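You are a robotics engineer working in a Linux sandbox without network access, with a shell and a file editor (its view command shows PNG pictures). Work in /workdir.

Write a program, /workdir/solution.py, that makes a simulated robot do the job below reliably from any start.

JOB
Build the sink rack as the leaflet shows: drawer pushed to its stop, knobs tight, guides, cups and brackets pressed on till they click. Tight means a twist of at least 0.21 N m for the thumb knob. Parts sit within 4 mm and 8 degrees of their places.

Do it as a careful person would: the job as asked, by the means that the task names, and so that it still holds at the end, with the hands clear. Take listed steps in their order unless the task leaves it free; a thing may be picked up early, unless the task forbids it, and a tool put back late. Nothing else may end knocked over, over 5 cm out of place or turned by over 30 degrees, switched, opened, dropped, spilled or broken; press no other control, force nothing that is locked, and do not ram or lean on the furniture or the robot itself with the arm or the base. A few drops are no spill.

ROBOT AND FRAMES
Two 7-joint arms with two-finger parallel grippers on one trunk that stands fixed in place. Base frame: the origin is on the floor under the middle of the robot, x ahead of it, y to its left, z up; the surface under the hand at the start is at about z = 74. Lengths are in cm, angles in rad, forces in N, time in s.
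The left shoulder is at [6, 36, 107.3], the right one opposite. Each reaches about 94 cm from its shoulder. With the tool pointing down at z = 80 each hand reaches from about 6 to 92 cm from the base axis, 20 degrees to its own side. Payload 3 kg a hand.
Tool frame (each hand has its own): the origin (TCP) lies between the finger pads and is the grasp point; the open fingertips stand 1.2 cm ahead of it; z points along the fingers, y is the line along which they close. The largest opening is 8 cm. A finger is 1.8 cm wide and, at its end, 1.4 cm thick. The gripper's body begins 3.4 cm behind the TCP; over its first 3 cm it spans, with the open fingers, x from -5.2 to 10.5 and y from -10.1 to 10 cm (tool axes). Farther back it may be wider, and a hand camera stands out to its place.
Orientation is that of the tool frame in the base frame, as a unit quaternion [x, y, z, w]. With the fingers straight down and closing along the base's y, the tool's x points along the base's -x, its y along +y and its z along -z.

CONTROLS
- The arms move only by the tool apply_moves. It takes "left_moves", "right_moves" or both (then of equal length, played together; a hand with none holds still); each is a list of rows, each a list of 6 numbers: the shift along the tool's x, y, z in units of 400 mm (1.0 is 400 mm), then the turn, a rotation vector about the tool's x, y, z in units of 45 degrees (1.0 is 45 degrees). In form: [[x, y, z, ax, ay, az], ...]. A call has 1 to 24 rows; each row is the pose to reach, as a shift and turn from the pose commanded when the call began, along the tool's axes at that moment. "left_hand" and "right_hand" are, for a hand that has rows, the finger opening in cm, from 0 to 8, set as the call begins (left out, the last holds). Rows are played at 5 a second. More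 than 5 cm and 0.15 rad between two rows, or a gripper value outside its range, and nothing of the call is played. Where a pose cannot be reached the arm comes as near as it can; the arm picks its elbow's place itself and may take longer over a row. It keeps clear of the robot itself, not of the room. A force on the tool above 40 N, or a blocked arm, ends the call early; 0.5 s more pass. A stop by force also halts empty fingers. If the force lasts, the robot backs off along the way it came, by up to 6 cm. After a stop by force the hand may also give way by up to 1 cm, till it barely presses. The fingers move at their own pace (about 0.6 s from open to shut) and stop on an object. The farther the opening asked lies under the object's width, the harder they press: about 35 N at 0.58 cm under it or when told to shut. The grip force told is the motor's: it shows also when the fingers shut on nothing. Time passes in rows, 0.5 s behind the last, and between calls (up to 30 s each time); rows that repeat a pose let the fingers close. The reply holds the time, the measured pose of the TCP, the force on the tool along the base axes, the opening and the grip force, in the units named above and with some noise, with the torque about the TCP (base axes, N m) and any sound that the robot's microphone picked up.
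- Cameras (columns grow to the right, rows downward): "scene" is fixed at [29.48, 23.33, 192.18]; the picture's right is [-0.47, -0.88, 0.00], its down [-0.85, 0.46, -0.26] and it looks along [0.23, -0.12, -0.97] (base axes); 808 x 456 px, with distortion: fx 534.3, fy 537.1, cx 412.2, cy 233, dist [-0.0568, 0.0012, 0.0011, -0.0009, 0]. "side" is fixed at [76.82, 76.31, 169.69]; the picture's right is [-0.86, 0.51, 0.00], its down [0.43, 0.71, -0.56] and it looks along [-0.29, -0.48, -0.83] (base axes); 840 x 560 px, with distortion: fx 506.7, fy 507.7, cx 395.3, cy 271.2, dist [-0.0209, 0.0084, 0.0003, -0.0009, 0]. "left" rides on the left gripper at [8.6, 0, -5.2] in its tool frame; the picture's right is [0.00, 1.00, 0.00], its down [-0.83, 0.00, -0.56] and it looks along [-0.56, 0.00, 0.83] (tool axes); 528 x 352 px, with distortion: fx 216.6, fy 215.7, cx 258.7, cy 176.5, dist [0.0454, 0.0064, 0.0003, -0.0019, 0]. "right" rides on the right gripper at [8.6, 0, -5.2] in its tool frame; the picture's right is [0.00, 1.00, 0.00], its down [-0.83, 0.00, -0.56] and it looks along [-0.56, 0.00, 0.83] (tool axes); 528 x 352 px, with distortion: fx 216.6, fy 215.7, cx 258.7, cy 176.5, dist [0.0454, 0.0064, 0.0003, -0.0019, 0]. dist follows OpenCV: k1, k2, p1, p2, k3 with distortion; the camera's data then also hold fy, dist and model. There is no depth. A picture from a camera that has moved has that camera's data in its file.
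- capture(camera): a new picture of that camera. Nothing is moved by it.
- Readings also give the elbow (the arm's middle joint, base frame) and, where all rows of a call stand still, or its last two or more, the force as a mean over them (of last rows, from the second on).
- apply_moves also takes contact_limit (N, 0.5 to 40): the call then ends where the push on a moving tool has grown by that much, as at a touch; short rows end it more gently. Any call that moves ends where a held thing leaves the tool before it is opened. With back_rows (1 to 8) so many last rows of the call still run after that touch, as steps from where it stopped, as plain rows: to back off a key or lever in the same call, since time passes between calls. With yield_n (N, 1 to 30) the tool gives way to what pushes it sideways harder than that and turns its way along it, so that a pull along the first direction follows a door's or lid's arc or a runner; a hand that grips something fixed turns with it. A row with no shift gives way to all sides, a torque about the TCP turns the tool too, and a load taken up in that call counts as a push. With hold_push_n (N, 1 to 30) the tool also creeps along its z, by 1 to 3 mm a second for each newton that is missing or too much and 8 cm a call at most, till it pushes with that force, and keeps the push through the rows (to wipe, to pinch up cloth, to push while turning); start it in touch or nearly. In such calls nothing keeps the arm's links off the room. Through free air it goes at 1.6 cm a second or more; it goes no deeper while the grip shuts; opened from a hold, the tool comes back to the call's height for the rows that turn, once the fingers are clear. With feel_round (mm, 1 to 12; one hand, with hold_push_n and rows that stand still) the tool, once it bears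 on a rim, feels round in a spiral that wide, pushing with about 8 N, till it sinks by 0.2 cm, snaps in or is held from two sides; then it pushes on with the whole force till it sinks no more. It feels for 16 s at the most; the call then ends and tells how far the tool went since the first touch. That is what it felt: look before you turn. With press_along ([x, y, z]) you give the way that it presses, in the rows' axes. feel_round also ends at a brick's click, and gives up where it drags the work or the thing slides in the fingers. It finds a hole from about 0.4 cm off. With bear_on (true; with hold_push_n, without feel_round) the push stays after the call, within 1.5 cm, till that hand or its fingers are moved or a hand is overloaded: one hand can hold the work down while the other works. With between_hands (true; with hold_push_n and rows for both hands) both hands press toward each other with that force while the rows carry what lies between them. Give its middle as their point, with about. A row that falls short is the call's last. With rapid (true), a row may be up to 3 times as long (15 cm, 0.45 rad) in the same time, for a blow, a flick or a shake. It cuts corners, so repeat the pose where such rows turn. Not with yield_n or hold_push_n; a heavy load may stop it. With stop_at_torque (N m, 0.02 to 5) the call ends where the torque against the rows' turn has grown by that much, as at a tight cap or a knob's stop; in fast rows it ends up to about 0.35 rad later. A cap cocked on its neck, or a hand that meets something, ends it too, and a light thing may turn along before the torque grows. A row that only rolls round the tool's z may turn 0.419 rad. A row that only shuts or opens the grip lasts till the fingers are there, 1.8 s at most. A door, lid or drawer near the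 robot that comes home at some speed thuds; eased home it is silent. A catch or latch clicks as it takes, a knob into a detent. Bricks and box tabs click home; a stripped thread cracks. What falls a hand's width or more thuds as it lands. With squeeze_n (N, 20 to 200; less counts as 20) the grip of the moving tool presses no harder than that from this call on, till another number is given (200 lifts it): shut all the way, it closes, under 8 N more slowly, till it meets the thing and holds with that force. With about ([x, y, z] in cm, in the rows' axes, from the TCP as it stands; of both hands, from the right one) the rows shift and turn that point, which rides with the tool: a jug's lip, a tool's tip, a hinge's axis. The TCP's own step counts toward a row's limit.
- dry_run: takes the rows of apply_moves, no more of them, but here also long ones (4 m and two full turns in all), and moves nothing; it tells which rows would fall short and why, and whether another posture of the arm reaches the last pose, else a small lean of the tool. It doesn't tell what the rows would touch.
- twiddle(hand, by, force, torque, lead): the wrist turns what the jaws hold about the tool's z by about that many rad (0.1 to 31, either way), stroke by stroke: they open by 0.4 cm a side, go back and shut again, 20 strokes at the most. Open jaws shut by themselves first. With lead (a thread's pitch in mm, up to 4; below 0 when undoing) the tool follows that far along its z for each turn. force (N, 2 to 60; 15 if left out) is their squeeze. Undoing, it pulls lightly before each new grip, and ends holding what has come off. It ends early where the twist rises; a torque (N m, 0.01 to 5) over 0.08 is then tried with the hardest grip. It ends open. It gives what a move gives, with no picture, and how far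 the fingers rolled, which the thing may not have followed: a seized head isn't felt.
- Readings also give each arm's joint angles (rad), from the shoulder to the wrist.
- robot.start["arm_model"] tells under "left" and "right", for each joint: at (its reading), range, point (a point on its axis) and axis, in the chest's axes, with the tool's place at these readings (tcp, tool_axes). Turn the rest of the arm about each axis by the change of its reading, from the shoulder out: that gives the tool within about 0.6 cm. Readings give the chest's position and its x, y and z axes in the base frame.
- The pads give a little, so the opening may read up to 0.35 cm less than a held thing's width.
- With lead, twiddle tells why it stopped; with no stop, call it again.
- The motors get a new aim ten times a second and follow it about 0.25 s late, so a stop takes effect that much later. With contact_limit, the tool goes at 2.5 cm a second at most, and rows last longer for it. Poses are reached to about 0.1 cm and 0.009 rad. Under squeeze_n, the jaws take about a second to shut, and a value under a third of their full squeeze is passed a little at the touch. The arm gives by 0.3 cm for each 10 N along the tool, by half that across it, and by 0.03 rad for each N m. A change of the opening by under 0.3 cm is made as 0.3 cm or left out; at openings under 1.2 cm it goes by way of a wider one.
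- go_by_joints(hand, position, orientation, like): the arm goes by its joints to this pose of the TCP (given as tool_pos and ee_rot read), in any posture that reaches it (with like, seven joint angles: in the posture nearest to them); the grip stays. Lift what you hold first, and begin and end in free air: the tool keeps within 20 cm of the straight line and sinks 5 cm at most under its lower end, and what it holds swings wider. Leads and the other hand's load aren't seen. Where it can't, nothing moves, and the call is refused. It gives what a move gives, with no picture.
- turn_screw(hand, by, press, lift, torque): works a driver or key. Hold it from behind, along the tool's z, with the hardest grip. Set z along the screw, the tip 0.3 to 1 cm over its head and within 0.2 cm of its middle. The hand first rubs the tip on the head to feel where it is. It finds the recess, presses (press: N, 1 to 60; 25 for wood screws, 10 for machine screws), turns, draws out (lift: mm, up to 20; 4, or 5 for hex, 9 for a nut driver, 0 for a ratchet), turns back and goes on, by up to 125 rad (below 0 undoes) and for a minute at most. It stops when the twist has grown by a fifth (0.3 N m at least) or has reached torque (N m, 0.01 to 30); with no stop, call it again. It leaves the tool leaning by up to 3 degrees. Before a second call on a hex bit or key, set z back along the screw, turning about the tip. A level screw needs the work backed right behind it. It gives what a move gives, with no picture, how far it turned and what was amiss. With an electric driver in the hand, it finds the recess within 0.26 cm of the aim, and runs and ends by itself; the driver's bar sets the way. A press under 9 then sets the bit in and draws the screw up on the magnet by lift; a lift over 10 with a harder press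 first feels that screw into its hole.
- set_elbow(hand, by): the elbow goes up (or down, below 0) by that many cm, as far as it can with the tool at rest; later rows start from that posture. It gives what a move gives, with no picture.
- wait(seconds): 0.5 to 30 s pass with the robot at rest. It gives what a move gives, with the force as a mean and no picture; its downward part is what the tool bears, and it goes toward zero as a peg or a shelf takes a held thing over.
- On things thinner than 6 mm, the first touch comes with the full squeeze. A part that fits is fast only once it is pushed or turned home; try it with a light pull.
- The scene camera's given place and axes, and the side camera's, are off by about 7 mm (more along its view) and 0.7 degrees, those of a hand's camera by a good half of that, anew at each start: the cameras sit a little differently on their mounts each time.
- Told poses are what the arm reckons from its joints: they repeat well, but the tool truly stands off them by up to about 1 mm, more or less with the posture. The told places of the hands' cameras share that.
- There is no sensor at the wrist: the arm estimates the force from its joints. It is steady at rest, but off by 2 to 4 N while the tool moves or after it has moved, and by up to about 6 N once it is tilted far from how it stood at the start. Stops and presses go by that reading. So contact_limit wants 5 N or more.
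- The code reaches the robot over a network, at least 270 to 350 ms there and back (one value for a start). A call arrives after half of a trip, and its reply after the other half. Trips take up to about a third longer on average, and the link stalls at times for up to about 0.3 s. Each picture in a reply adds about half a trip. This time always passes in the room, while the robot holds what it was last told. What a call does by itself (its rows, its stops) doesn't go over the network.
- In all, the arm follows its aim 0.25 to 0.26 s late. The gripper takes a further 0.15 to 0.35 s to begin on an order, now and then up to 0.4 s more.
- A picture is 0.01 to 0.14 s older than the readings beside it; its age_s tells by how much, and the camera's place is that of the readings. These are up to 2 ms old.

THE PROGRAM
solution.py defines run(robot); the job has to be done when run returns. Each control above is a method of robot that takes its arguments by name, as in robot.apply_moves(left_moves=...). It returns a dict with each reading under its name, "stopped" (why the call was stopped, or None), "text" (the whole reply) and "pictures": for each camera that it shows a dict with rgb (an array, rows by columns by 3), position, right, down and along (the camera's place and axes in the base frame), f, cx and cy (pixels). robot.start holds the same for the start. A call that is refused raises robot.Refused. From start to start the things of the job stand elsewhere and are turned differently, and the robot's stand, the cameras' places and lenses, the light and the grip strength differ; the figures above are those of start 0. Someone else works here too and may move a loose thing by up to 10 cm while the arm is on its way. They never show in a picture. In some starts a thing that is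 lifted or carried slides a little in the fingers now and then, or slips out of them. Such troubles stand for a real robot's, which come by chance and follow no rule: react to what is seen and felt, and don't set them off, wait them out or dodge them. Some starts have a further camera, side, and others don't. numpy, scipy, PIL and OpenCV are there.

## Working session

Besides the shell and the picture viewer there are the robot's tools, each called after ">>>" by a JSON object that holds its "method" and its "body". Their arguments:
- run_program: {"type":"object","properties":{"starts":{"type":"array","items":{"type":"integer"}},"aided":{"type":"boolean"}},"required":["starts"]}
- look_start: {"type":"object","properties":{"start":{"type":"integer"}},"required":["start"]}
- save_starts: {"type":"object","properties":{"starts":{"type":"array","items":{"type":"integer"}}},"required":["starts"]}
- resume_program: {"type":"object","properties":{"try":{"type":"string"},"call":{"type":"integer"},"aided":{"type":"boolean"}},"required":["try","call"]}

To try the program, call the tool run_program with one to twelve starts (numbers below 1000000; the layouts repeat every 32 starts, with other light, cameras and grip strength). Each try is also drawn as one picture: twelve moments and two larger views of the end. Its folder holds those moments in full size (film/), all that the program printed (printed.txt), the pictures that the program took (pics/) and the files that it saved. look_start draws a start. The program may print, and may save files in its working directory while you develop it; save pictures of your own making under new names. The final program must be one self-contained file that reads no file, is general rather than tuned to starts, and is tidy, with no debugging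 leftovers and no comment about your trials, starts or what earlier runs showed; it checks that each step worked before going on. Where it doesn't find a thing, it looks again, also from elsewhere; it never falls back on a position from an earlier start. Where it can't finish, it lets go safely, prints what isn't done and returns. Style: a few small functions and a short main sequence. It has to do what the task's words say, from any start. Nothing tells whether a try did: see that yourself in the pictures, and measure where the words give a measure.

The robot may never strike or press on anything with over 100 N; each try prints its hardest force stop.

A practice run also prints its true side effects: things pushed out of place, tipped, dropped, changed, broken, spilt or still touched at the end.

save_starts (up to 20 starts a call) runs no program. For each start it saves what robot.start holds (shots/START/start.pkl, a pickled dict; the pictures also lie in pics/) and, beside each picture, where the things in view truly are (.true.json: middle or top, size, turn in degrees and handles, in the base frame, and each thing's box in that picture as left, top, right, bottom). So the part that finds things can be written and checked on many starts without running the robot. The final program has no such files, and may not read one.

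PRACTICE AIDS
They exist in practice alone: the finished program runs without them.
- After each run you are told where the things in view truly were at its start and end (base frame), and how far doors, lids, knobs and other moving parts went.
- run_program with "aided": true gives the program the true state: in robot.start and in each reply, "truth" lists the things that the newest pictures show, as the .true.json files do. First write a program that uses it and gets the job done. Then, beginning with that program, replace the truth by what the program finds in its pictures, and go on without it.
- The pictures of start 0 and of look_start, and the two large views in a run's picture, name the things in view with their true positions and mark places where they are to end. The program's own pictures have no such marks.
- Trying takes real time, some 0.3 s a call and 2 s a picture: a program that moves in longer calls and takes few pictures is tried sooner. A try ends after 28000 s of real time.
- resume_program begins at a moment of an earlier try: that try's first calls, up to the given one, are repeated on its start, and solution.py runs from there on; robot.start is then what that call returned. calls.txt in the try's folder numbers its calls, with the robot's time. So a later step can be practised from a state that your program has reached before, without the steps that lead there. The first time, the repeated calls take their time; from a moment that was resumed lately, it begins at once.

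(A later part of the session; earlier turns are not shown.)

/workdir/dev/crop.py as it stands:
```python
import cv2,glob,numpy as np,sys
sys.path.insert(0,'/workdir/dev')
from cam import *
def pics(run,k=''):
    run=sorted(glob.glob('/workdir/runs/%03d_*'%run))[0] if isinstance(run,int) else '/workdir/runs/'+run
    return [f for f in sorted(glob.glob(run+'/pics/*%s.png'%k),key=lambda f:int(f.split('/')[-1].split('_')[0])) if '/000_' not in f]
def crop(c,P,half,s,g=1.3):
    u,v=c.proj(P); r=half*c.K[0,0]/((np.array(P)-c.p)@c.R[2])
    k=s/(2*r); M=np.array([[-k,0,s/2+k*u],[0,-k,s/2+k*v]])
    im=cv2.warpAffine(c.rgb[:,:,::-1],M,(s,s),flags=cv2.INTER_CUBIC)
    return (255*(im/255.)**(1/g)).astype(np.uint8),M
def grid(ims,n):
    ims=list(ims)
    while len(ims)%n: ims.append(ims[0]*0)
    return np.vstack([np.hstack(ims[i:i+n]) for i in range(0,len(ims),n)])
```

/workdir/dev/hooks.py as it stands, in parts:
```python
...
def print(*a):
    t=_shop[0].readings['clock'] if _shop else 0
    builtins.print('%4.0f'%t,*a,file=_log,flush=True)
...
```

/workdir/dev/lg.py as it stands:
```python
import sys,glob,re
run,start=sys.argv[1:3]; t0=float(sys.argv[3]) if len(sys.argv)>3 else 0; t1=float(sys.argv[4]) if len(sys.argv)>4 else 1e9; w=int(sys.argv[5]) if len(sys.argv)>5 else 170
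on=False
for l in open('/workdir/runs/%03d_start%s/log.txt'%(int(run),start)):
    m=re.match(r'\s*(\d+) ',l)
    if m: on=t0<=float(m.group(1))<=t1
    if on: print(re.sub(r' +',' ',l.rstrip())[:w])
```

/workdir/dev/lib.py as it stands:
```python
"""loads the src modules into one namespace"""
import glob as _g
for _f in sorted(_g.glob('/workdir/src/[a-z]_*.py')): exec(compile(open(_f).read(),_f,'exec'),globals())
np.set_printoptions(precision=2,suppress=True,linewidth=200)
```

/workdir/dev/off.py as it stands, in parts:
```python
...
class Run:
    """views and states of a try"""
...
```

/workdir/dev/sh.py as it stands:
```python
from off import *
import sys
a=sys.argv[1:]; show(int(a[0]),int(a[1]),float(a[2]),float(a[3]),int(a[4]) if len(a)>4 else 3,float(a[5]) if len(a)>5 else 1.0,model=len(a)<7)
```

>>> {"method": "run_program", "body": {"starts": [0,2,10,13,16,21,24,25,26,28,30,31]}}

```text
start 0: the program ran to its end; ended at 1158 s after 530 calls; force stops 0; side effects: none; picture: runs/021_start0/film.png
truly, at the start (base frame, cm): rack base middle [57.7, 16.5, 75.9], turned -87.0 degrees; rack drawer middle [62.7, -9.0, 77.4], turned -90.0 degrees; rack post middle [50.3, 57.6, 81.4], turned -90.0 degrees; rack post middle [50.3, 51.2, 81.4], turned -90.0 degrees; rack post middle [50.3, 44.8, 81.4], turned -90.0 degrees; rack post middle [50.3, 38.4, 81.4], turned -90.0 degrees; rack shelf middle [62.3, 48.0, 76.0], turned -90.0 degrees; rag rod middle [42.2, -13.0, 75.7], turned -90.0 degrees; drawer guide middle [63.2, -34.2, 74.5], turned 34.0 degrees; drawer guide middle [38.5, -31.9, 74.5], turned 21.0 degrees; thumb knob middle [62.3, 65.5, 75.4], turned 144.0 degrees; thumb knob middle [46.0, 59.4, 75.9], turned -95.0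 degrees; thumb knob middle [42.9, 54.7, 75.8], turned -156.0 degrees; thumb knob middle [38.7, 38.6, 75.8], turned 159.0 degrees; brush cup middle [73.3, 8.1, 76.4], turned -6.0 degrees; rail bracket middle [49.1, -3.5, 75.2], turned -130.0 degrees
truly, at the end (base frame, cm): rack base middle [57.7, 16.6, 75.9], turned -87.0 degrees; rack drawer middle [57.9, 16.4, 78.4], turned -87.0 degrees; rack post middle [63.7, 5.8, 82.4], turned 2.0 degrees; rack post middle [62.6, 27.8, 82.4], turned 3.0 degrees; rack post middle [51.6, 27.2, 82.4], turned 3.0 degrees; rack post middle [52.7, 5.3, 82.4], turned 3.0 degrees; rack shelf middle [56.9, 41.3, 77.3], turned 180.0 degrees; rag rod middle [42.2, -13.0, 75.7], turned -90.0 degrees; drawer guide middle [57.2, 25.4, 76.0], turned -87.0 degrees; drawer guide middle [58.1, 7.6, 76.0], turned 93.0 degrees; thumb knob middle [62.3, 65.5, 75.4], turned 144.0 degrees; thumb knob middle [46.0, 59.4, 75.9], turned -89.0 degrees; thumb knob middle [42.9, 54.7, 75.8], turned -156.0 degrees; thumb knob middle [38.7, 38.5, 75.8], turned -178.0 degrees; brush cup middle [71.4, 68.4, 76.4], turned 121.0 degrees; rail bracket middle [49.8, 70.5, 74.8], turned 15.0 degrees
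failed [7] cpu 150 MB 226

start 2: the program ran to its end; ended at 3341 s after 1468 calls; force stops 0; side effects: sr knob3 on the floor; picture: runs/021_start2/film.png
truly, at the start (base frame, cm): rack base middle [68.9, 5.5, 75.9], turned -85.0 degrees; rack drawer middle [72.7, -19.0, 77.4], turned -90.0 degrees; rack post middle [60.3, 47.6, 81.4], turned -90.0 degrees; rack post middle [60.3, 41.2, 81.4], turned -90.0 degrees; rack post middle [60.3, 34.8, 81.4], turned -90.0 degrees; rack post middle [60.3, 28.4, 81.4], turned -90.0 degrees; rack shelf middle [72.3, 38.0, 76.0], turned -90.0 degrees; rag rod middle [46.7, -14.1, 74.8], turned 87.0 degrees; drawer guide middle [58.6, -44.9, 74.5], turned 46.0 degrees; drawer guide middle [73.3, -44.9, 74.5], turned 110.0 degrees; thumb knob middle [64.8, 60.6, 75.4], turned 79.0 degrees; thumb knob middle [52.3, 46.8, 75.8], turned -177.0 degrees; thumb knob middle [84.2, 29.1, 75.4], turned 148.0 degrees; thumb knob middle [55.2, 8.5, 75.4], turned 144.0 degrees; brush cup middle [58.4, -13.6, 77.9], turned -90.0 degrees; rail bracket middle [44.9, -35.2, 74.8], turned -114.0 degrees
truly, at the end (base frame, cm): rack base middle [68.8, 5.9, 75.9], turned -84.0 degrees; rack drawer middle [68.8, 5.9, 78.4], turned -85.0 degrees; rack post middle [64.3, -5.6, 82.4], turned 6.0 degrees; rack post middle [62.1, 16.3, 82.4], turned -86.0 degrees; rack post middle [73.0, 17.4, 82.4], turned -84.0 degrees; rack post middle [75.3, -4.6, 82.4], turned 5.0 degrees; rack shelf middle [68.7, 5.9, 89.5], turned -84.0 degrees; rag rod middle [58.9, 4.8, 89.5], turned 96.0 degrees; drawer guide middle [69.6, -3.0, 76.0], turned 96.0 degrees; drawer guide middle [67.8, 14.7, 76.0], turned -84.0 degrees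; thumb knob middle [75.3, -4.6, 90.3], turned 156.0 degrees; thumb knob middle [62.1, 16.3, 90.3], turned -178.0 degrees; thumb knob middle [73.0, 17.4, 90.3], turned -136.0 degrees; thumb knob middle [64.1, 23.5, 1.9], turned -123.0 degrees; brush cup middle [78.3, 2.6, 88.3], turned -84.0 degrees; rail bracket middle [59.5, 10.8, 90.1], turned -84.0 degrees
failed [11] cpu 267 MB 255

start 10: the program ran to its end; ended at 140 s after 51 calls; force stops 0; side effects: none; picture: runs/021_start10/film.png
truly, at the start (base frame, cm): rack base middle [58.3, 13.7, 75.9], turned -88.0 degrees; rack drawer middle [60.2, -13.1, 77.4], turned -5.0 degrees; rack post middle [50.3, 52.6, 81.4], turned -90.0 degrees; rack post middle [50.3, 46.2, 81.4], turned -90.0 degrees; rack post middle [50.3, 39.8, 81.4], turned -90.0 degrees; rack post middle [50.3, 33.4, 81.4], turned -90.0 degrees; rack shelf middle [62.3, 43.0, 76.0], turned -90.0 degrees; rag rod middle [37.1, -27.2, 74.7], turned -83.0 degrees; drawer guide middle [61.7, -41.3, 74.5], turned -93.0 degrees; drawer guide middle [40.6, 0.6, 74.5], turned 101.0 degrees; thumb knob middle [45.5, 52.1, 75.8], turned 176.0 degrees; thumb knob middle [61.9, 59.9, 75.3], turned -35.0 degrees; thumb knob middle [73.0, 24.2, 75.4], turned -90.0 degrees; thumb knob middle [45.1, 17.0, 75.4], turned 137.0 degrees; brush cup middle [48.4, -8.6, 77.9], turned -90.0 degrees; rail bracket middle [51.4, -43.2, 74.8], turned -40.0 degrees
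truly, at the end (base frame, cm): rack base middle [58.3, 13.7, 75.9], turned -88.0 degrees; rack drawer middle [60.2, -13.1, 77.4], turned -5.0 degrees; rack post middle [50.3, 52.6, 81.4], turned -90.0 degrees; rack post middle [50.3, 46.2, 81.4], turned -90.0 degrees; rack post middle [50.3, 39.8, 81.4], turned -90.0 degrees; rack post middle [50.3, 33.4, 81.4], turned -90.0 degrees; rack shelf middle [62.3, 43.0, 76.0], turned -90.0 degrees; rag rod middle [37.1, -27.2, 74.7], turned -83.0 degrees; drawer guide middle [61.7, -41.3, 74.5], turned -93.0 degrees; drawer guide middle [40.6, 0.6, 74.5], turned 101.0 degrees; thumb knob middle [45.5, 52.1, 75.8], turned 176.0 degrees; thumb knob middle [61.9, 59.9, 75.3], turned -35.0 degrees; thumb knob middle [73.0, 24.2, 75.4], turned -90.0 degrees; thumb knob middle [45.1, 17.0, 75.4], turned 137.0 degrees; brush cup middle [48.4, -8.6, 77.9], turned -90.0 degrees; rail bracket middle [51.4, -43.2, 74.8], turned -40.0 degrees
Traceback (most recent call last):
  File "solution.py", line 2295, in run
    if name is None: take_stock(shop); name='0'
                     ~~~~~~~~~~^^^^^^
  File "solution.py", line 1515, in take_stock
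    furnish(shop, DRAWER_TRAY, beneath(shop.all(DRAWER)[0]), views)
                                       ~~~~~~~~~~~~~~~~^^^
IndexError: list index out of range

failed [] cpu 32 MB 171

start 13: the program ran to its end; ended at 1728 s after 723 calls; force stops 0; side effects: none; picture: runs/021_start13/film.png
truly, at the start (base frame, cm): rack base middle [58.3, 5.4, 75.9], turned -88.0 degrees; rack drawer middle [62.7, -19.0, 77.4], turned -90.0 degrees; rack post middle [51.8, 47.6, 81.4], turned -88.0 degrees; rack post middle [52.0, 41.2, 81.4], turned -88.0 degrees; rack post middle [52.2, 34.8, 81.4], turned -88.0 degrees; rack post middle [52.4, 28.4, 81.4], turned -88.0 degrees; rack shelf middle [64.1, 38.3, 76.0], turned -88.0 degrees; rag rod middle [50.2, -41.3, 74.7], turned 165.0 degrees; drawer guide middle [49.8, -10.9, 75.8], turned -75.0 degrees; drawer guide middle [42.8, -32.0, 74.9], turned -34.0 degrees; thumb knob middle [42.0, 47.0, 75.9], turned 16.0 degrees; thumb knob middle [37.5, 39.7, 75.4], turned 155.0 degrees; thumb knob middle [48.0, 52.2, 75.7], turned 124.0 degrees; thumb knob middle [40.9, 8.9, 75.4], turned -134.0 degrees; brush cup middle [69.3, -41.9, 76.4], turned -113.0 degrees; rail bracket middle [42.3, -10.8, 75.6], turned -90.0 degrees
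truly, at the end (base frame, cm): rack base middle [58.3, 5.4, 75.9], turned -88.0 degrees; rack drawer middle [62.7, -19.0, 77.4], turned -90.0 degrees; rack post middle [51.8, 47.6, 81.4], turned -88.0 degrees; rack post middle [52.0, 41.2, 81.4], turned -88.0 degrees; rack post middle [52.2, 34.8, 81.4], turned -88.0 degrees; rack post middle [52.4, 28.4, 81.4], turned -88.0 degrees; rack shelf middle [64.1, 38.3, 76.0], turned -88.0 degrees; rag rod middle [50.2, -41.3, 74.7], turned 165.0 degrees; drawer guide middle [49.8, -10.9, 75.8], turned -75.0 degrees; drawer guide middle [42.8, -32.0, 74.9], turned -34.0 degrees; thumb knob middle [42.0, 47.0, 75.9], turned 16.0 degrees; thumb knob middle [37.5, 39.7, 75.4], turned 155.0 degrees; thumb knob middle [48.0, 52.2, 75.7], turned 124.0 degrees; thumb knob middle [43.4, 19.1, 75.4], turned -105.0 degrees; brush cup middle [69.3, -41.9, 76.4], turned -113.0 degrees; rail bracket middle [42.3, -10.8, 75.6], turned -90.0 degrees
failed [0] cpu 413 MB 249

start 16: the program ran to its end; ended at 403 s after 159 calls; force stops 1, the hardest at 40 N; side effects: none; picture: runs/021_start16/film.png
truly, at the start (base frame, cm): rack base middle [76.2, 10.7, 75.9], turned -95.0 degrees; rack drawer middle [77.7, -14.0, 77.4], turned -90.0 degrees; rack post middle [66.6, 52.6, 81.4], turned -87.0 degrees; rack post middle [66.9, 46.2, 81.4], turned -87.0 degrees; rack post middle [67.2, 39.8, 81.4], turned -87.0 degrees; rack post middle [67.5, 33.4, 81.4], turned -87.0 degrees; rack shelf middle [79.0, 43.6, 76.0], turned -87.0 degrees; rag rod middle [52.3, -27.9, 74.7], turned -97.0 degrees; drawer guide middle [91.2, -20.4, 74.5], turned -24.0 degrees; drawer guide middle [89.3, -9.1, 74.5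], turned -1.0 degrees; thumb knob middle [60.9, 48.5, 75.8], turned 17.0 degrees; thumb knob middle [61.5, 64.6, 75.4], turned 138.0 degrees; thumb knob middle [50.2, 43.8, 75.1], turned 122.0 degrees; thumb knob middle [55.0, 18.0, 75.4], turned -99.0 degrees; brush cup middle [63.4, -8.6, 77.9], turned -90.0 degrees; rail bracket middle [64.5, -37.1, 74.8], turned -117.0 degrees
truly, at the end (base frame, cm): rack base middle [72.4, 13.9, 75.9], turned -95.0 degrees; rack drawer middle [77.7, -14.0, 77.4], turned -90.0 degrees; rack post middle [66.6, 52.6, 81.4], turned -87.0 degrees; rack post middle [66.9, 46.2, 81.4], turned -87.0 degrees; rack post middle [67.2, 39.8, 81.4], turned -87.0 degrees; rack post middle [67.5, 33.4, 81.4], turned -87.0 degrees; rack shelf middle [79.0, 43.6, 76.0], turned -87.0 degrees; rag rod middle [52.3, -27.9, 74.7], turned -97.0 degrees; drawer guide middle [91.2, -20.4, 74.5], turned -24.0 degrees; drawer guide middle [89.3, -9.1, 74.5], turned -1.0 degrees; thumb knob middle [60.9, 48.5, 75.8], turned 17.0 degrees; thumb knob middle [61.5, 64.6, 75.4], turned 138.0 degrees; thumb knob middle [50.2, 43.8, 75.1], turned 122.0 degrees; thumb knob middle [55.0, 18.0, 75.4], turned -99.0 degrees; brush cup middle [63.4, -8.6, 77.9], turned -90.0 degrees; rail bracket middle [64.5, -37.1, 74.8], turned -117.0 degrees
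failed [0] cpu 115 MB 199

start 21: the program ran to its end; ended at 1200 s after 580 calls; force stops 0; side effects: none; picture: runs/021_start21/film.png
truly, at the start (base frame, cm): rack base middle [74.6, 9.8, 75.9], turned -89.0 degrees; rack drawer middle [77.7, -14.0, 77.4], turned -90.0 degrees; rack post middle [65.3, 52.6, 81.4], turned -90.0 degrees; rack post middle [65.3, 46.2, 81.4], turned -90.0 degrees; rack post middle [65.3, 39.8, 81.4], turned -90.0 degrees; rack post middle [65.3, 33.4, 81.4], turned -90.0 degrees; rack shelf middle [77.3, 43.0, 76.0], turned -90.0 degrees; rag rod middle [57.2, -18.0, 75.7], turned -90.0 degrees; drawer guide middle [61.7, -38.4, 74.5], turned -24.0 degrees; drawer guide middle [83.2, -38.5, 74.5], turned -123.0 degrees; thumb knob middle [52.0, 41.9, 75.4], turned 150.0 degrees; thumb knob middle [60.3, 66.2, 75.4], turned -104.0 degrees; thumb knob middle [89.2, 25.0, 75.4], turned 90.0 degrees; thumb knob middle [60.1, 22.2, 75.4], turned -106.0 degrees; brush cup middle [89.9, 10.9, 76.4], turned -95.0 degrees; rail bracket middle [74.1, -36.9, 74.8], turned 157.0 degrees
truly, at the end (base frame, cm): rack base middle [71.1, 13.7, 75.9], turned -89.0 degrees; rack drawer middle [71.2, 13.7, 78.4], turned -89.0 degrees; rack post middle [65.7, 2.6, 82.4], turned 1.0 degrees; rack post middle [65.3, 24.6, 82.4], turned -89.0 degrees; rack post middle [76.6, 2.8, 82.4], turned -90.0 degrees; rack post middle [76.3, 24.8, 82.4], turned -89.0 degrees; rack shelf middle [71.1, 42.0, 77.2], turned -180.0 degrees; rag rod middle [57.2, -18.0, 75.7], turned -90.0 degrees; drawer guide middle [71.1, 4.8, 76.0], turned 91.0 degrees; drawer guide middle [70.8, 22.6, 76.0], turned -88.0 degrees; thumb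 knob middle [52.0, 41.9, 75.4], turned 150.0 degrees; thumb knob middle [60.3, 66.2, 75.4], turned -104.0 degrees; thumb knob middle [62.9, -13.3, 75.8], turned 75.0 degrees; thumb knob middle [75.6, 65.9, 75.4], turned 15.0 degrees; brush cup middle [83.2, 62.9, 76.4], turned -120.0 degrees; rail bracket middle [74.1, -36.9, 74.8], turned 157.0 degrees
failed [7] cpu 142 MB 222

start 24: the program ran to its end; ended at 2718 s after 1029 calls; force stops 0; side effects: none; picture: runs/021_start24/film.png
truly, at the start (base frame, cm): rack base middle [57.9, 14.7, 75.9], turned -89.0 degrees; rack drawer middle [62.7, -14.0, 77.4], turned -90.0 degrees; rack post middle [50.3, 52.6, 81.4], turned -90.0 degrees; rack post middle [50.3, 46.2, 81.4], turned -90.0 degrees; rack post middle [50.3, 39.8, 81.4], turned -90.0 degrees; rack post middle [50.3, 33.4, 81.4], turned -90.0 degrees; rack shelf middle [62.3, 43.0, 76.0], turned -90.0 degrees; rag rod middle [42.2, -18.0, 75.7], turned -90.0 degrees; drawer guide middle [66.1, -38.4, 74.5], turned -174.0 degrees; drawer guide middle [44.0, -39.9, 74.5], turned -82.0 degrees; thumb knob middle [49.0, 63.0, 75.4], turned -121.0 degrees; thumb knob middle [44.2, 58.9, 75.3], turned -43.0 degrees; thumb knob middle [37.1, 13.6, 75.4], turned -108.0 degrees; thumb knob middle [43.7, 17.6, 75.4], turned -118.0 degrees; brush cup middle [44.4, 0.2, 76.4], turned -97.0 degrees; rail bracket middle [74.8, -0.2, 74.8], turned -62.0 degrees
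truly, at the end (base frame, cm): rack base middle [58.3, 14.7, 75.9], turned -89.0 degrees; rack drawer middle [58.5, 14.9, 78.4], turned -89.0 degrees; rack post middle [63.5, 25.8, 82.4], turned 0.0 degrees; rack post middle [63.9, 3.8, 82.4], turned 0.0 degrees; rack post middle [52.5, 25.6, 82.4], turned 1.0 degrees; rack post middle [52.9, 3.6, 82.4], turned -1.0 degrees; rack shelf middle [58.3, 14.7, 89.5], turned -89.0 degrees; rag rod middle [48.5, 14.4, 89.5], turned 91.0 degrees; drawer guide middle [58.1, 23.6, 76.1], turned -89.0 degrees; drawer guide middle [58.4, 5.8, 76.0], turned -89.0 degrees; thumb knob middle [52.5, 25.6, 90.3], turned -178.0 degrees; thumb knob middle [52.9, 3.6, 90.3], turned 81.0 degrees; thumb knob middle [63.9, 3.8, 90.3], turned -151.0 degrees; thumb knob middle [63.5, 25.8, 90.3], turned -26.0 degrees; brush cup middle [67.6, 10.7, 88.3], turned -89.0 degrees; rail bracket middle [49.5, 20.3, 90.1], turned -89.0 degrees
failed [] cpu 168 MB 221

start 25: the program ran to its end; ended at 1293 s after 564 calls; force stops 0; side effects: none; picture: runs/021_start25/film.png
truly, at the start (base frame, cm): rack base middle [65.5, 16.1, 75.9], turned -89.0 degrees; rack drawer middle [67.7, -9.0, 77.4], turned -90.0 degrees; rack post middle [55.3, 57.6, 81.4], turned -90.0 degrees; rack post middle [55.3, 51.2, 81.4], turned -90.0 degrees; rack post middle [55.3, 44.8, 81.4], turned -90.0 degrees; rack post middle [55.3, 38.4, 81.4], turned -90.0 degrees; rack shelf middle [67.3, 48.0, 76.0], turned -90.0 degrees; rag rod middle [56.5, -29.2, 74.7], turned 172.0 degrees; drawer guide middle [88.9, -29.6, 74.5], turned -46.0 degrees; drawer guide middle [41.8, -19.1, 74.5], turned -5.0 degrees; thumb knob middle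 [66.4, 67.9, 75.4], turned 100.0 degrees; thumb knob middle [50.1, 44.6, 75.8], turned -11.0 degrees; thumb knob middle [47.5, 59.9, 75.8], turned -48.0 degrees; thumb knob middle [52.9, 28.7, 75.4], turned 148.0 degrees; brush cup middle [54.2, -3.9, 76.8], turned 103.0 degrees; rail bracket middle [46.2, -1.8, 75.6], turned 0.0 degrees
truly, at the end (base frame, cm): rack base middle [65.5, 16.1, 75.9], turned -89.0 degrees; rack drawer middle [65.7, 16.0, 78.4], turned -89.0 degrees; rack post middle [60.1, 5.0, 82.4], turned 1.0 degrees; rack post middle [71.1, 5.2, 82.4], turned 2.0 degrees; rack post middle [59.7, 27.0, 82.4], turned 1.0 degrees; rack post middle [70.7, 27.1, 82.4], turned -89.0 degrees; rack shelf middle [66.8, 51.2, 76.4], turned -90.0 degrees; rag rod middle [56.5, -29.2, 74.7], turned 172.0 degrees; drawer guide middle [65.2, 25.0, 76.0], turned 91.0 degrees; drawer guide middle [65.5, 7.2, 76.0], turned -89.0 degrees; thumb knob middle [66.4, 67.9, 75.4], turned 100.0 degrees; thumb knob middle [50.1, 44.6, 75.8], turned -11.0 degrees; thumb knob middle [47.5, 59.9, 75.8], turned -48.0 degrees; thumb knob middle [46.7, 15.8, 75.4], turned -106.0 degrees; brush cup middle [52.6, -2.8, 76.8], turned 102.0 degrees; rail bracket middle [47.3, 28.2, 74.8], turned -75.0 degrees
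failed [7] cpu 160 MB 221

start 26: the program ran to its end; ended at 1073 s after 477 calls; force stops 0; side effects: none; picture: runs/021_start26/film.png
truly, at the start (base frame, cm): rack base middle [70.4, -2.1, 75.9], turned -88.0 degrees; rack drawer middle [72.7, -29.0, 77.4], turned -90.0 degrees; rack post middle [60.3, 37.6, 81.4], turned -90.0 degrees; rack post middle [60.3, 31.2, 81.4], turned -90.0 degrees; rack post middle [60.3, 24.8, 81.4], turned -90.0 degrees; rack post middle [60.3, 18.4, 81.4], turned -90.0 degrees; rack shelf middle [72.3, 28.0, 76.0], turned -90.0 degrees; rag rod middle [58.6, -48.1, 75.4], turned -55.0 degrees; drawer guide middle [48.8, -34.6, 75.6], turned 61.0 degrees; drawer guide middle [79.8, -50.6, 74.5], turned 111.0 degrees; thumb knob middle [65.7, 49.9, 75.4], turned 151.0 degrees; thumb knob middle [46.1, 30.4, 75.4], turned 164.0 degrees; thumb knob middle [52.1, 30.2, 75.8], turned -154.0 degrees; thumb knob middle [53.2, 8.0, 75.4], turned 19.0 degrees; brush cup middle [58.5, -24.4, 76.8], turned 176.0 degrees; rail bracket middle [69.8, -17.9, 75.4], turned 90.0 degrees
truly, at the end (base frame, cm): rack base middle [70.3, -2.0, 75.9], turned -88.0 degrees; rack drawer middle [74.8, -30.4, 77.8], turned 0.0 degrees; rack post middle [60.3, 37.6, 81.4], turned -90.0 degrees; rack post middle [60.3, 31.2, 81.4], turned -90.0 degrees; rack post middle [60.3, 24.8, 81.4], turned -90.0 degrees; rack post middle [60.3, 18.4, 81.4], turned -90.0 degrees; rack shelf middle [72.3, 28.0, 76.0], turned -90.0 degrees; rag rod middle [58.5, -48.2, 75.4], turned -55.0 degrees; drawer guide middle [69.9, 6.9, 76.0], turned -88.0 degrees; drawer guide middle [70.5, -10.9, 76.0], turned -88.0 degrees; thumb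 knob middle [65.7, 49.9, 75.4], turned 151.0 degrees; thumb knob middle [46.1, 30.4, 75.4], turned 164.0 degrees; thumb knob middle [52.1, 30.2, 75.8], turned -154.0 degrees; thumb knob middle [53.2, 8.0, 75.4], turned 19.0 degrees; brush cup middle [58.5, -24.4, 76.8], turned 176.0 degrees; rail bracket middle [52.6, 1.1, 74.8], turned -60.0 degrees
failed [2] cpu 193 MB 214

start 28: the program ran to its end; ended at 718 s after 316 calls; force stops 1, the hardest at 40 N; side effects: sr knob0 on the floor; sr knob1 on the floor; picture: runs/021_start28/film.png
truly, at the start (base frame, cm): rack base middle [74.0, 1.3, 75.9], turned -92.0 degrees; rack drawer middle [77.7, -24.0, 77.4], turned -90.0 degrees; rack post middle [65.3, 42.6, 81.4], turned -90.0 degrees; rack post middle [65.3, 36.2, 81.4], turned -90.0 degrees; rack post middle [65.3, 29.8, 81.4], turned -90.0 degrees; rack post middle [65.3, 23.4, 81.4], turned -90.0 degrees; rack shelf middle [77.3, 33.0, 76.0], turned -90.0 degrees; rag rod middle [57.2, -28.0, 75.7], turned -90.0 degrees; drawer guide middle [71.8, -35.3, 74.9], turned 89.0 degrees; drawer guide middle [75.0, -49.3, 74.5], turned 70.0 degrees; thumb knob middle [84.3, 49.3, 75.3], turned -143.0 degrees; thumb knob middle [60.2, 47.4, 75.7], turned 128.0 degrees; thumb knob middle [51.8, 32.5, 75.4], turned 180.0 degrees; thumb knob middle [56.7, 3.5, 75.4], turned -177.0 degrees; brush cup middle [58.3, -9.2, 76.4], turned 61.0 degrees; rail bracket middle [60.6, -48.5, 74.8], turned 160.0 degrees
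truly, at the end (base frame, cm): rack base middle [73.7, 9.0, 75.9], turned -82.0 degrees; rack drawer middle [79.0, -25.1, 77.8], turned -135.0 degrees; rack post middle [64.2, 44.7, 81.4], turned -86.0 degrees; rack post middle [64.7, 38.3, 81.4], turned -86.0 degrees; rack post middle [65.0, 31.9, 81.4], turned -86.0 degrees; rack post middle [65.4, 25.5, 81.4], turned -86.0 degrees; rack shelf middle [76.9, 35.7, 76.0], turned -87.0 degrees; rag rod middle [57.2, -28.0, 75.7], turned -90.0 degrees; drawer guide middle [74.8, 0.1, 76.0], turned 98.0 degrees; drawer guide middle [72.4, 17.8, 76.0], turned -82.0 degrees; thumb knob middle [109.4, 75.4, 1.9], turned 173.0 degrees; thumb knob middle [66.1, 27.9, 1.9], turned 44.0 degrees; thumb knob middle [51.8, 32.5, 75.4], turned 180.0 degrees; thumb knob middle [55.8, 8.8, 75.4], turned -90.0 degrees; brush cup middle [58.3, -9.2, 76.4], turned 61.0 degrees; rail bracket middle [60.6, -48.5, 74.8], turned 160.0 degrees
failed [2] cpu 132 MB 211

start 30: the program ran to its end; ended at 858 s after 375 calls; force stops 0; side effects: none; picture: runs/021_start30/film.png
truly, at the start (base frame, cm): rack base middle [59.5, -2.8, 75.9], turned -91.0 degrees; rack drawer middle [62.7, -29.0, 77.4], turned -90.0 degrees; rack post middle [50.3, 37.6, 81.4], turned -90.0 degrees; rack post middle [50.3, 31.2, 81.4], turned -90.0 degrees; rack post middle [50.3, 24.8, 81.4], turned -90.0 degrees; rack post middle [50.3, 18.4, 81.4], turned -90.0 degrees; rack shelf middle [62.3, 28.0, 76.0], turned -90.0 degrees; rag rod middle [36.8, -34.2, 74.7], turned 82.0 degrees; drawer guide middle [76.2, -36.3, 74.5], turned 9.0 degrees; drawer guide middle [45.8, -22.8, 74.9], turned 81.0 degrees; thumb knob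 middle [36.9, 36.8, 75.4], turned -163.0 degrees; thumb knob middle [47.4, 50.1, 75.4], turned -154.0 degrees; thumb knob middle [45.2, 36.7, 75.8], turned -33.0 degrees; thumb knob middle [42.8, -2.4, 75.4], turned -127.0 degrees; brush cup middle [39.4, -15.5, 76.4], turned -164.0 degrees; rail bracket middle [54.6, -54.7, 74.8], turned -46.0 degrees
truly, at the end (base frame, cm): rack base middle [59.5, -2.8, 75.9], turned -91.0 degrees; rack drawer middle [66.7, -29.8, 77.9], turned -165.0 degrees; rack post middle [50.3, 37.6, 81.4], turned -90.0 degrees; rack post middle [50.3, 31.2, 81.4], turned -90.0 degrees; rack post middle [50.3, 24.8, 81.4], turned -90.0 degrees; rack post middle [50.3, 18.4, 81.4], turned -90.0 degrees; rack shelf middle [62.3, 28.0, 76.0], turned -90.0 degrees; rag rod middle [36.8, -34.2, 74.7], turned 82.0 degrees; drawer guide middle [59.6, 6.1, 76.0], turned 89.0 degrees; drawer guide middle [59.2, -11.7, 76.0], turned -92.0 degrees; thumb knob middle [36.9, 36.8, 75.4], turned -163.0 degrees; thumb knob middle [47.4, 50.1, 75.4], turned -154.0 degrees; thumb knob middle [45.2, 36.7, 75.8], turned -33.0 degrees; thumb knob middle [41.0, 7.5, 75.4], turned 60.0 degrees; brush cup middle [39.4, -15.5, 76.4], turned -164.0 degrees; rail bracket middle [54.6, -54.7, 74.8], turned -46.0 degrees
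failed [2] cpu 144 MB 219

start 31: the program ran to its end; ended at 1071 s after 467 calls; force stops 0; side effects: none; picture: runs/021_start31/film.png
truly, at the start (base frame, cm): rack base middle [62.6, 1.7, 75.9], turned -93.0 degrees; rack drawer middle [64.5, -23.4, 77.4], turned 92.0 degrees; rack post middle [54.4, 41.5, 81.4], turned -94.0 degrees; rack post middle [53.9, 35.2, 81.4], turned -94.0 degrees; rack post middle [53.4, 28.8, 81.4], turned -94.0 degrees; rack post middle [52.9, 22.4, 81.4], turned -94.0 degrees; rack shelf middle [65.6, 31.0, 76.0], turned -94.0 degrees; rag rod middle [46.1, -17.1, 75.6], turned -80.0 degrees; drawer guide middle [76.2, -38.0, 75.7], turned 41.0 degrees; drawer guide middle [41.7, -30.6, 74.5], turned -174.0 degrees; thumb knob middle [48.6, 51.0, 75.4], turned 102.0 degrees; thumb knob middle [45.9, 36.0, 75.8], turned 5.0 degrees; thumb knob middle [46.9, 29.3, 76.3], turned -94.0 degrees; thumb knob middle [43.6, 6.7, 75.4], turned 178.0 degrees; brush cup middle [78.4, 6.4, 76.4], turned -63.0 degrees; rail bracket middle [79.4, -1.5, 74.8], turned 170.0 degrees
truly, at the end (base frame, cm): rack base middle [62.5, 1.8, 75.9], turned -94.0 degrees; rack drawer middle [64.5, -23.4, 77.4], turned 92.0 degrees; rack post middle [54.4, 41.5, 81.4], turned -94.0 degrees; rack post middle [53.9, 35.2, 81.4], turned -94.0 degrees; rack post middle [53.4, 28.8, 81.4], turned -94.0 degrees; rack post middle [52.9, 22.4, 81.4], turned -94.0 degrees; rack shelf middle [65.6, 31.0, 76.0], turned -94.0 degrees; rag rod middle [46.1, -17.1, 75.6], turned -80.0 degrees; drawer guide middle [63.0, 10.7, 76.0], turned 87.0 degrees; drawer guide middle [61.9, -7.0, 76.0], turned 87.0 degrees; thumb knob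 middle [48.6, 51.0, 75.4], turned 102.0 degrees; thumb knob middle [45.9, 36.0, 75.8], turned 5.0 degrees; thumb knob middle [46.9, 29.3, 76.3], turned -94.0 degrees; thumb knob middle [43.6, 6.7, 75.4], turned 178.0 degrees; brush cup middle [80.4, 23.4, 76.4], turned -15.0 degrees; rail bracket middle [80.8, -25.1, 74.8], turned -90.0 degrees
failed [2] cpu 154 MB 209
```

```bash
cd /workdir
for s in 0 2 13 16 21 24 25 26 28 30 31; do echo "$s: $(grep CHECKPOINT runs/021_start$s/log.txt | awk '{printf "%s@%s ",$3,$1}')"; done; t=$(grep 'CHECKPOINT 2' runs/021_start30/log.txt | awk '{print $1}'); python dev/lg.py 21 30 $t 1e9 190 | head -70
```

```text
0: 0@309 1@521 2@657 3@722 4@775 5@831 6@894 7@945 8@1132 
2: 0@265 1@420 2@530 3@586 4@644 5@699 6@750 7@893 8@957 9@1260 10@1553 11@1843 12@2658 13@2797 14@3096 15@3178 16@3280 17@3335 
13: 0@530 1@1719 
16: 0@267 1@394 
21: 0@279 1@511 2@756 3@808 4@883 5@938 6@990 7@1051 8@1181 
24: 0@301 1@516 2@626 3@743 4@802 5@858 6@916 7@969 8@1034 9@1340 10@1624 11@1892 12@2184 13@2302 14@2431 15@2536 16@2648 17@2700 
25: 0@298 1@544 2@791 3@892 4@945 5@1002 6@1056 7@1113 8@1277 
26: 0@292 1@489 2@824 3@1047 
28: 0@286 1@453 2@584 3@702 
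30: 0@320 1@493 2@676 3@833 
31: 0@321 1@476 2@874 3@1065 
 676 CHECKPOINT 2 293
 684 inspect drawer [ 62.9 -29. 77.4] 2 0.86 [0.2 0.1]
 684 pick drawer [ 62.7 -29. 77.3] right [0. 6.4 5.1] 0.25 1.0 0.0 0.0 0.45 [ 0. -0. -1.]
 688 front 0.46
 688 shift [0.11 0.07]
 694 clasp right 0.25 0.29 33.0 [ 0.6 -0.8 0. ] -0.0
 698 held right 1 0.29 [0.36 0.34] [-0.02 0.01 0.03 -0.32 0. -0.2 ]
 698 options right 0.0 inf 0
 708 rack 0 0.0 [-0.05 -0.35 -0.01 0.06 -0. 0.21]
 722 find rack 0.54 0.54 [0.01 0.17]
 722 the rack is not to be seen where it stood
 722 options right 0.0 inf 0
 729 rack 0 0.0 [-0.16 -0.33 0.03 -0.06 -0.02 -0.63]
 744 find rack 0.54 0.54 [0.06 0.21]
 744 the rack is not to be seen where it stood
 744 options right 0.0 inf 0
 751 rack 0 0.0 [-0.19 -0.32 -0. 0.02 -0.06 -0.65]
 766 find rack 0.54 0.54 [0.04 0.27]
 766 the rack is not to be seen where it stood
 766 options right 0.0 inf 0
 773 rack 0 0.0 [-0.17 -0.34 0.01 0. 0.02 -0.73]
 788 find rack 0.53 0.53 [0.04 0.18]
 788 the rack is not to be seen where it stood
 788 options right 0.0 inf 0
 795 rack 0 0.0 [-0.11 -0.38 0.01 0.03 0.01 -0.25]
 807 the robot refused: row 1 steps farther than a row can; nothing moved
 809 find rack 0.54 0.54 [0.09 0.31]
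 809 the rack is not to be seen where it stood
 809 options right 0.0 inf 0
 814 rack 0 0.0 [-0.11 -0.24 0.01 0.04 -0. -0.17]
 830 find rack 0.55 0.55 [0.05 0.12]
 830 the rack is not to be seen where it stood
 833 CHECKPOINT 3 363
 833 put down drawer [ 67. -30.5 74.4]
 840 touch [1.27 0.37] [ 0. -1.1 0.2] ose now lies on the row's line, as far along as the tool got
 858 failed [2] cpu 144 MB 219
```

```bash
cd /workdir/dev; python sh.py 21 30 697 722 3 1.0; cd ..; for s in 26 28 31; do echo "== $s"; t=$(grep 'CHECKPOINT 2' runs/021_start$s/log.txt | awk '{print $1}'); python dev/lg.py 21 $s $t 1e9 150 | grep -v options | head -22; done
```

```text
== 26
 824 CHECKPOINT 2 358
 832 inspect drawer [ 72.7 -28.9 77.4] 2 0.51 [0.1 0.5]
 840 inspect drawer [ 72.7 -28.9 77.4] 2 0.52 [0. 0.1]
 858 inspect drawer [ 72.7 -29. 77.4] 3 0.6 [0. 0.1]
 858 the drawer is not where it was
 875 gather drawer 0.5 [ 72.7 -29. 77.4]
 883 inspect drawer [ 72.7 -29. 77.4] 2 0.51 [ 0. 180.]
 892 inspect drawer [ 74.3 -29. 77.4] 2 0.94 [ 0. 180.]
 903 inspect drawer [ 72.7 -29. 77.4] 3 0.68 [0. 0.]
 910 inspect drawer [ 72.7 -29. 77.4] 2 0.55 [0. 0.]
 918 inspect drawer [ 72.7 -29. 77.4] 2 0.97 [0. 0.1]
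 929 inspect drawer [ 72.7 -28.9 77.4] 3 0.69 [0. 0.1]
 929 pick drawer [ 72.7 -29. 77.4] right [0. 6.4 5.1] 0.25 1.0 0.2 0.0 0.45 [-0. -0. -1.]
 935 front 0.44
 935 shift [0.02 0.01]
 942 clasp right 0.25 0.28 29.0 [-0.2 0.1 1.2] -0.08
 946 held right 1 0.28 [0.27 0.23] [-0.04 0.03 -0.03 0.21 -1.33 -0. ]
 949 rack 0.7 0.0 [-0.01 -0.4 -0. -0. 0. 0.18]
 949 held right 1 0.28 [0.28 0.27] [-0.05 -0.02 -0.05 -0.63 -1.17 -0.47]
 954 held right 2 0.28 [0.37 0.27] [ 0.29 -0.05 0.06 -0.25 0.1 -0.44]
 962 rack 0.26 0.1 [ 0.12 0.47 0.02 -0.02 -0.03 -0.07]
 967 touch [1.67 0.32] [-0.4 -1.7 -1. ] ose now lies on the row's line, as far along as the tool got
== 28
 584 CHECKPOINT 2 253
 605 inspect drawer [ 77.8 -24. 77.4] 2 0.75 [0.2 0.4]
 605 pick drawer [ 77.7 -23.9 77.4] right [8.1 0. 5.1] 0.25 1.0 0.6 0.3 0.45 [ 0. -0. -1.]
 611 front 0.78
 611 shift [0.04 0.03]
 617 clasp right 0.25 0.28 29.1 [-0.7 -0.4 1.4] -0.03
 620 held right 1 0.28 [0.27 0.22] [-0.13 0.02 -0.11 -0.04 0.78 0.51]
 623 STOP 271 stopped in row 7 (right hand): the force on the tool passed its limit at 40 N (the readings are from after the stop); the commanded pose
 623 the right arm was stopped: stopped in row 7 (right hand): the force on the tool passed its limit at 40 N (the readings are from after the stop); 
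 625 SOUND heard: thud, thud, thud
 625 rack 0.04 0.0 [-0.71 -0.1 -0. 0. -0.01 0.79]
 636 find rack 0.26 0.5 [7.64 9.08]
 636 the rack is not to be seen where it stood
 644 rack 0.04 0.0 [-0.71 -0.08 0. 0. -0.01 0.71]
 655 find rack 0.25 0.54 [7.65 9.05]
 655 the rack is not to be seen where it stood
 664 rack 0.03 0.0 [-0.73 0.01 -0. 0. -0.01 0.62]
 674 find rack 0.24 0.51 [7.65 8.91]
 674 the rack is not to be seen where it stood
 683 rack 0.04 0.0 [-0.73 -0. 0. 0. -0.01 0.63]
 693 find rack 0.25 0.57 [7.63 9.23]
 693 the rack is not to be seen where it stood
== 31
 874 CHECKPOINT 2 385
 882 inspect drawer [ 64.5 -23.4 77.4] 2 0.56 [0. 0.]
 889 inspect drawer [ 64.5 -23.4 77.4] 2 0.58 [0. 0.]
 901 inspect drawer [ 64.5 -23.4 77.4] 3 0.67 [0. 0.]
 901 pick drawer [ 64.5 -23.4 77.4] right [0. 6.4 5.1] 0.25 1.0 0.3 0.0 0.45 [-0. -0. -1.]
 918 front 0.33
 918 the drawer has moved
 930 inspect drawer [ 64.5 -23.4 77.4] 2 1.03 [0. 0.1]
 930 pick drawer [ 64.5 -23.4 77.3] right [0. 6.4 5.1] 0.25 1.0 0.2 0.0 0.45 [-0. 0. -1.]
 941 front 0.32
 941 the drawer has moved
 953 inspect drawer [ 64.5 -23.4 77.3] 2 1.0 [0. 0.]
 953 pick drawer [ 64.5 -23.4 77.3] right [8.1 0. 5.1] 0.25 1.0 0.6 0.3 0.45 [ 0. 0. -1.]
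 962 front 0.4
 962 the drawer has moved
 969 inspect drawer [ 64.5 -23.4 77.3] 2 0.52 [0.1 0.1]
 977 inspect drawer [ 64.5 -23.4 77.4] 2 0.57 [0. 0.1]
 988 inspect drawer [ 64.5 -23.4 77.4] 3 0.66 [0. 0.]
 988 pick drawer [ 64.5 -23.4 77.4] right [8.1 0. 5.1] 0.25 1.0 0.6 0.3 0.45 [-0. 0. -1.]
 998 front 0.41
 998 the drawer has moved
1005 inspect drawer [ 64.5 -23.4 77.4] 2 0.54 [0. 0.1]
```

View /workdir/v/a.png

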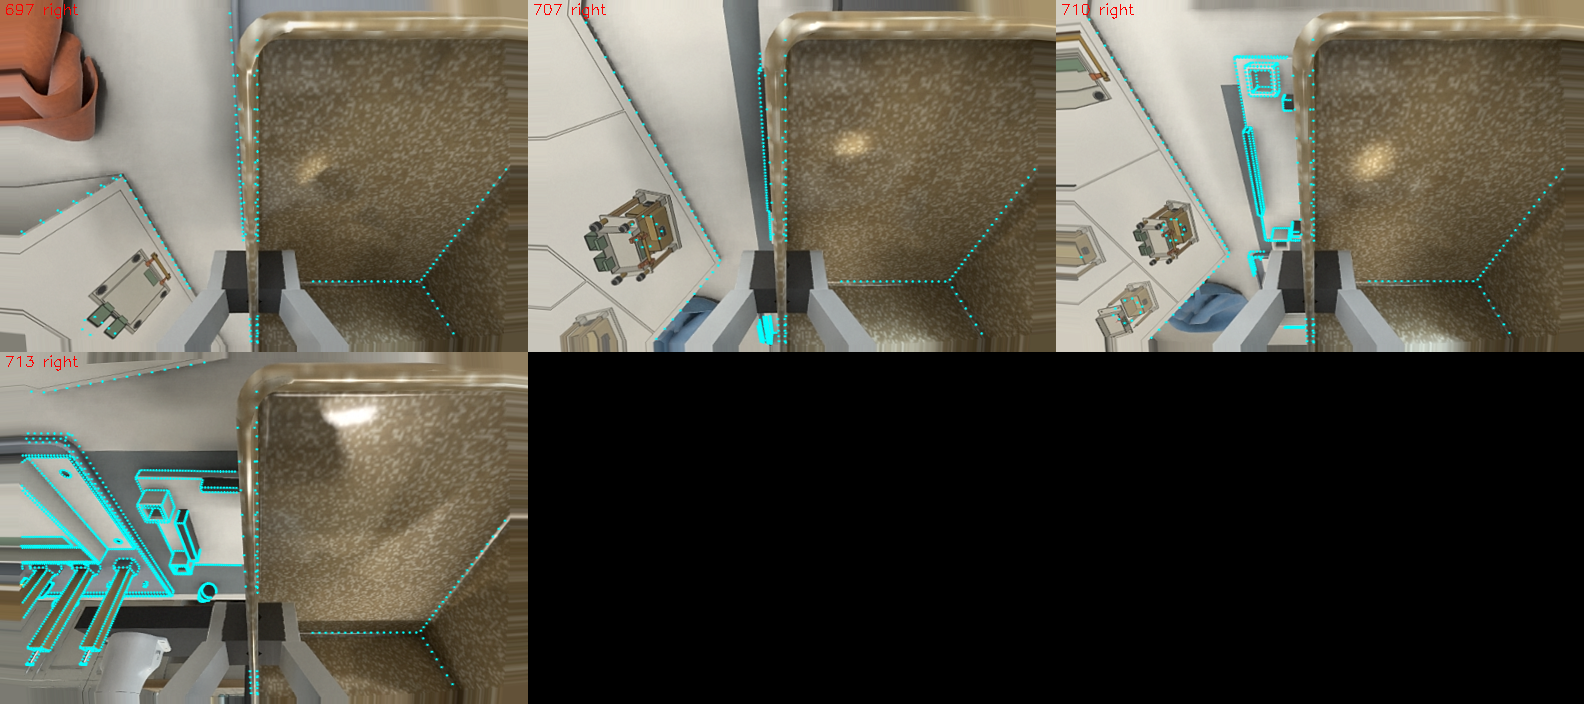

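```bash
cd /workdir; ls runs/021_start28/film; sed -n 262,276p runs/021_start28/calls.txt; cd dev; python - <<'EOF'
from off import *
r=Run(21,28)
for i,st in enumerate(r.states):
    if 600<st['clock']<630: print(round(st['clock'],1),st['side'],{k:(a['pose'][:3,3].round(1),a['pose'][:3,2].round(2),a['pose'][:3,0].round(2),a['joints'].round(2)) for k,a in st['arms'].items()})
EOF
python sh.py 21 28 610 630 3 1.0
```

```text
00_0s.png
01_28s.png
02_85s.png
03_103s.png
04_138s.png
05_204s.png
06_256s.png
07_321s.png
08_399s.png
09_473s.png
10_589s.png
11_718s.png
262 605.8 s capture
263 610.8 s apply_moves
264 611.2 s capture
265 613.1 s apply_moves
266 615.4 s apply_moves
267 617.2 s apply_moves
268 619.1 s apply_moves
269 620.4 s apply_moves
270 620.7 s capture
271 623.2 s apply_moves
272 625.0 s apply_moves
273 625.3 s capture
274 627.6 s apply_moves
275 627.9 s capture
276 631.5 s apply_moves
605.4 right {'left': (array([ 40. ,  52.2, 112. ]), array([ 0.01,  0.01, -1.  ]), array([-1.  , -0.  , -0.01]), array([ 0.13, -0.65, -0.48,  2.49, -0.3 ,  1.26, -0.16])), 'right': (array([ 76.9, -29.7,  89.4]), array([-0.  ,  0.24, -0.97]), array([-0.  , -0.97, -0.24]), array([-0.25,  0.73,  0.36,  1.52,  0.01,  0.92, -1.55]))}
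610.8 right {'left': (array([ 40. ,  52.1, 112. ]), array([ 0.  ,  0.01, -1.  ]), array([-1., -0., -0.]), array([ 0.13, -0.65, -0.48,  2.49, -0.3 ,  1.26, -0.16])), 'right': (array([ 78.4, -32.2,  85.4]), array([ 0.,  0., -1.]), array([-1.  ,  0.01, -0.  ]), array([ 0.1 ,  0.8 , -0.06,  1.44,  0.06,  0.9 ,  0.03]))}
620.4 right {'left': (array([ 40. ,  52.1, 112. ]), array([ 0.  ,  0.01, -1.  ]), array([-1., -0., -0.]), array([ 0.13, -0.65, -0.48,  2.49, -0.3 ,  1.26, -0.16])), 'right': (array([ 78.4, -32. ,  85. ]), array([ 0.,  0., -1.]), array([-1.  ,  0.01, -0.  ]), array([ 0.1 ,  0.81, -0.06,  1.44,  0.06,  0.9 ,  0.03]))}
625.0 right {'left': (array([ 40. ,  52.2, 112. ]), array([ 0.  ,  0.01, -1.  ]), array([-1.  , -0.01, -0.  ]), array([ 0.13, -0.65, -0.48,  2.49, -0.3 ,  1.26, -0.16])), 'right': (array([73.9, -7. , 87. ]), array([ 0.  ,  0.01, -1.  ]), array([-1.  ,  0.03, -0.  ]), array([ 0.41,  0.82, -0.01,  1.36,  0.02,  0.96,  0.42]))}
627.6 right {'left': (array([ 40. ,  52.2, 112. ]), array([ 0.  ,  0.01, -1.  ]), array([-1.  , -0.01, -0.  ]), array([ 0.13, -0.65, -0.48,  2.49, -0.3 ,  1.26, -0.16])), 'right': (array([67.6,  1.7, 93.5]), array([-0.,  0., -1.]), array([-1., -0.,  0.]), array([ 0.54,  0.68,  0.01,  1.43, -0.  ,  1.04,  0.55]))}
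```

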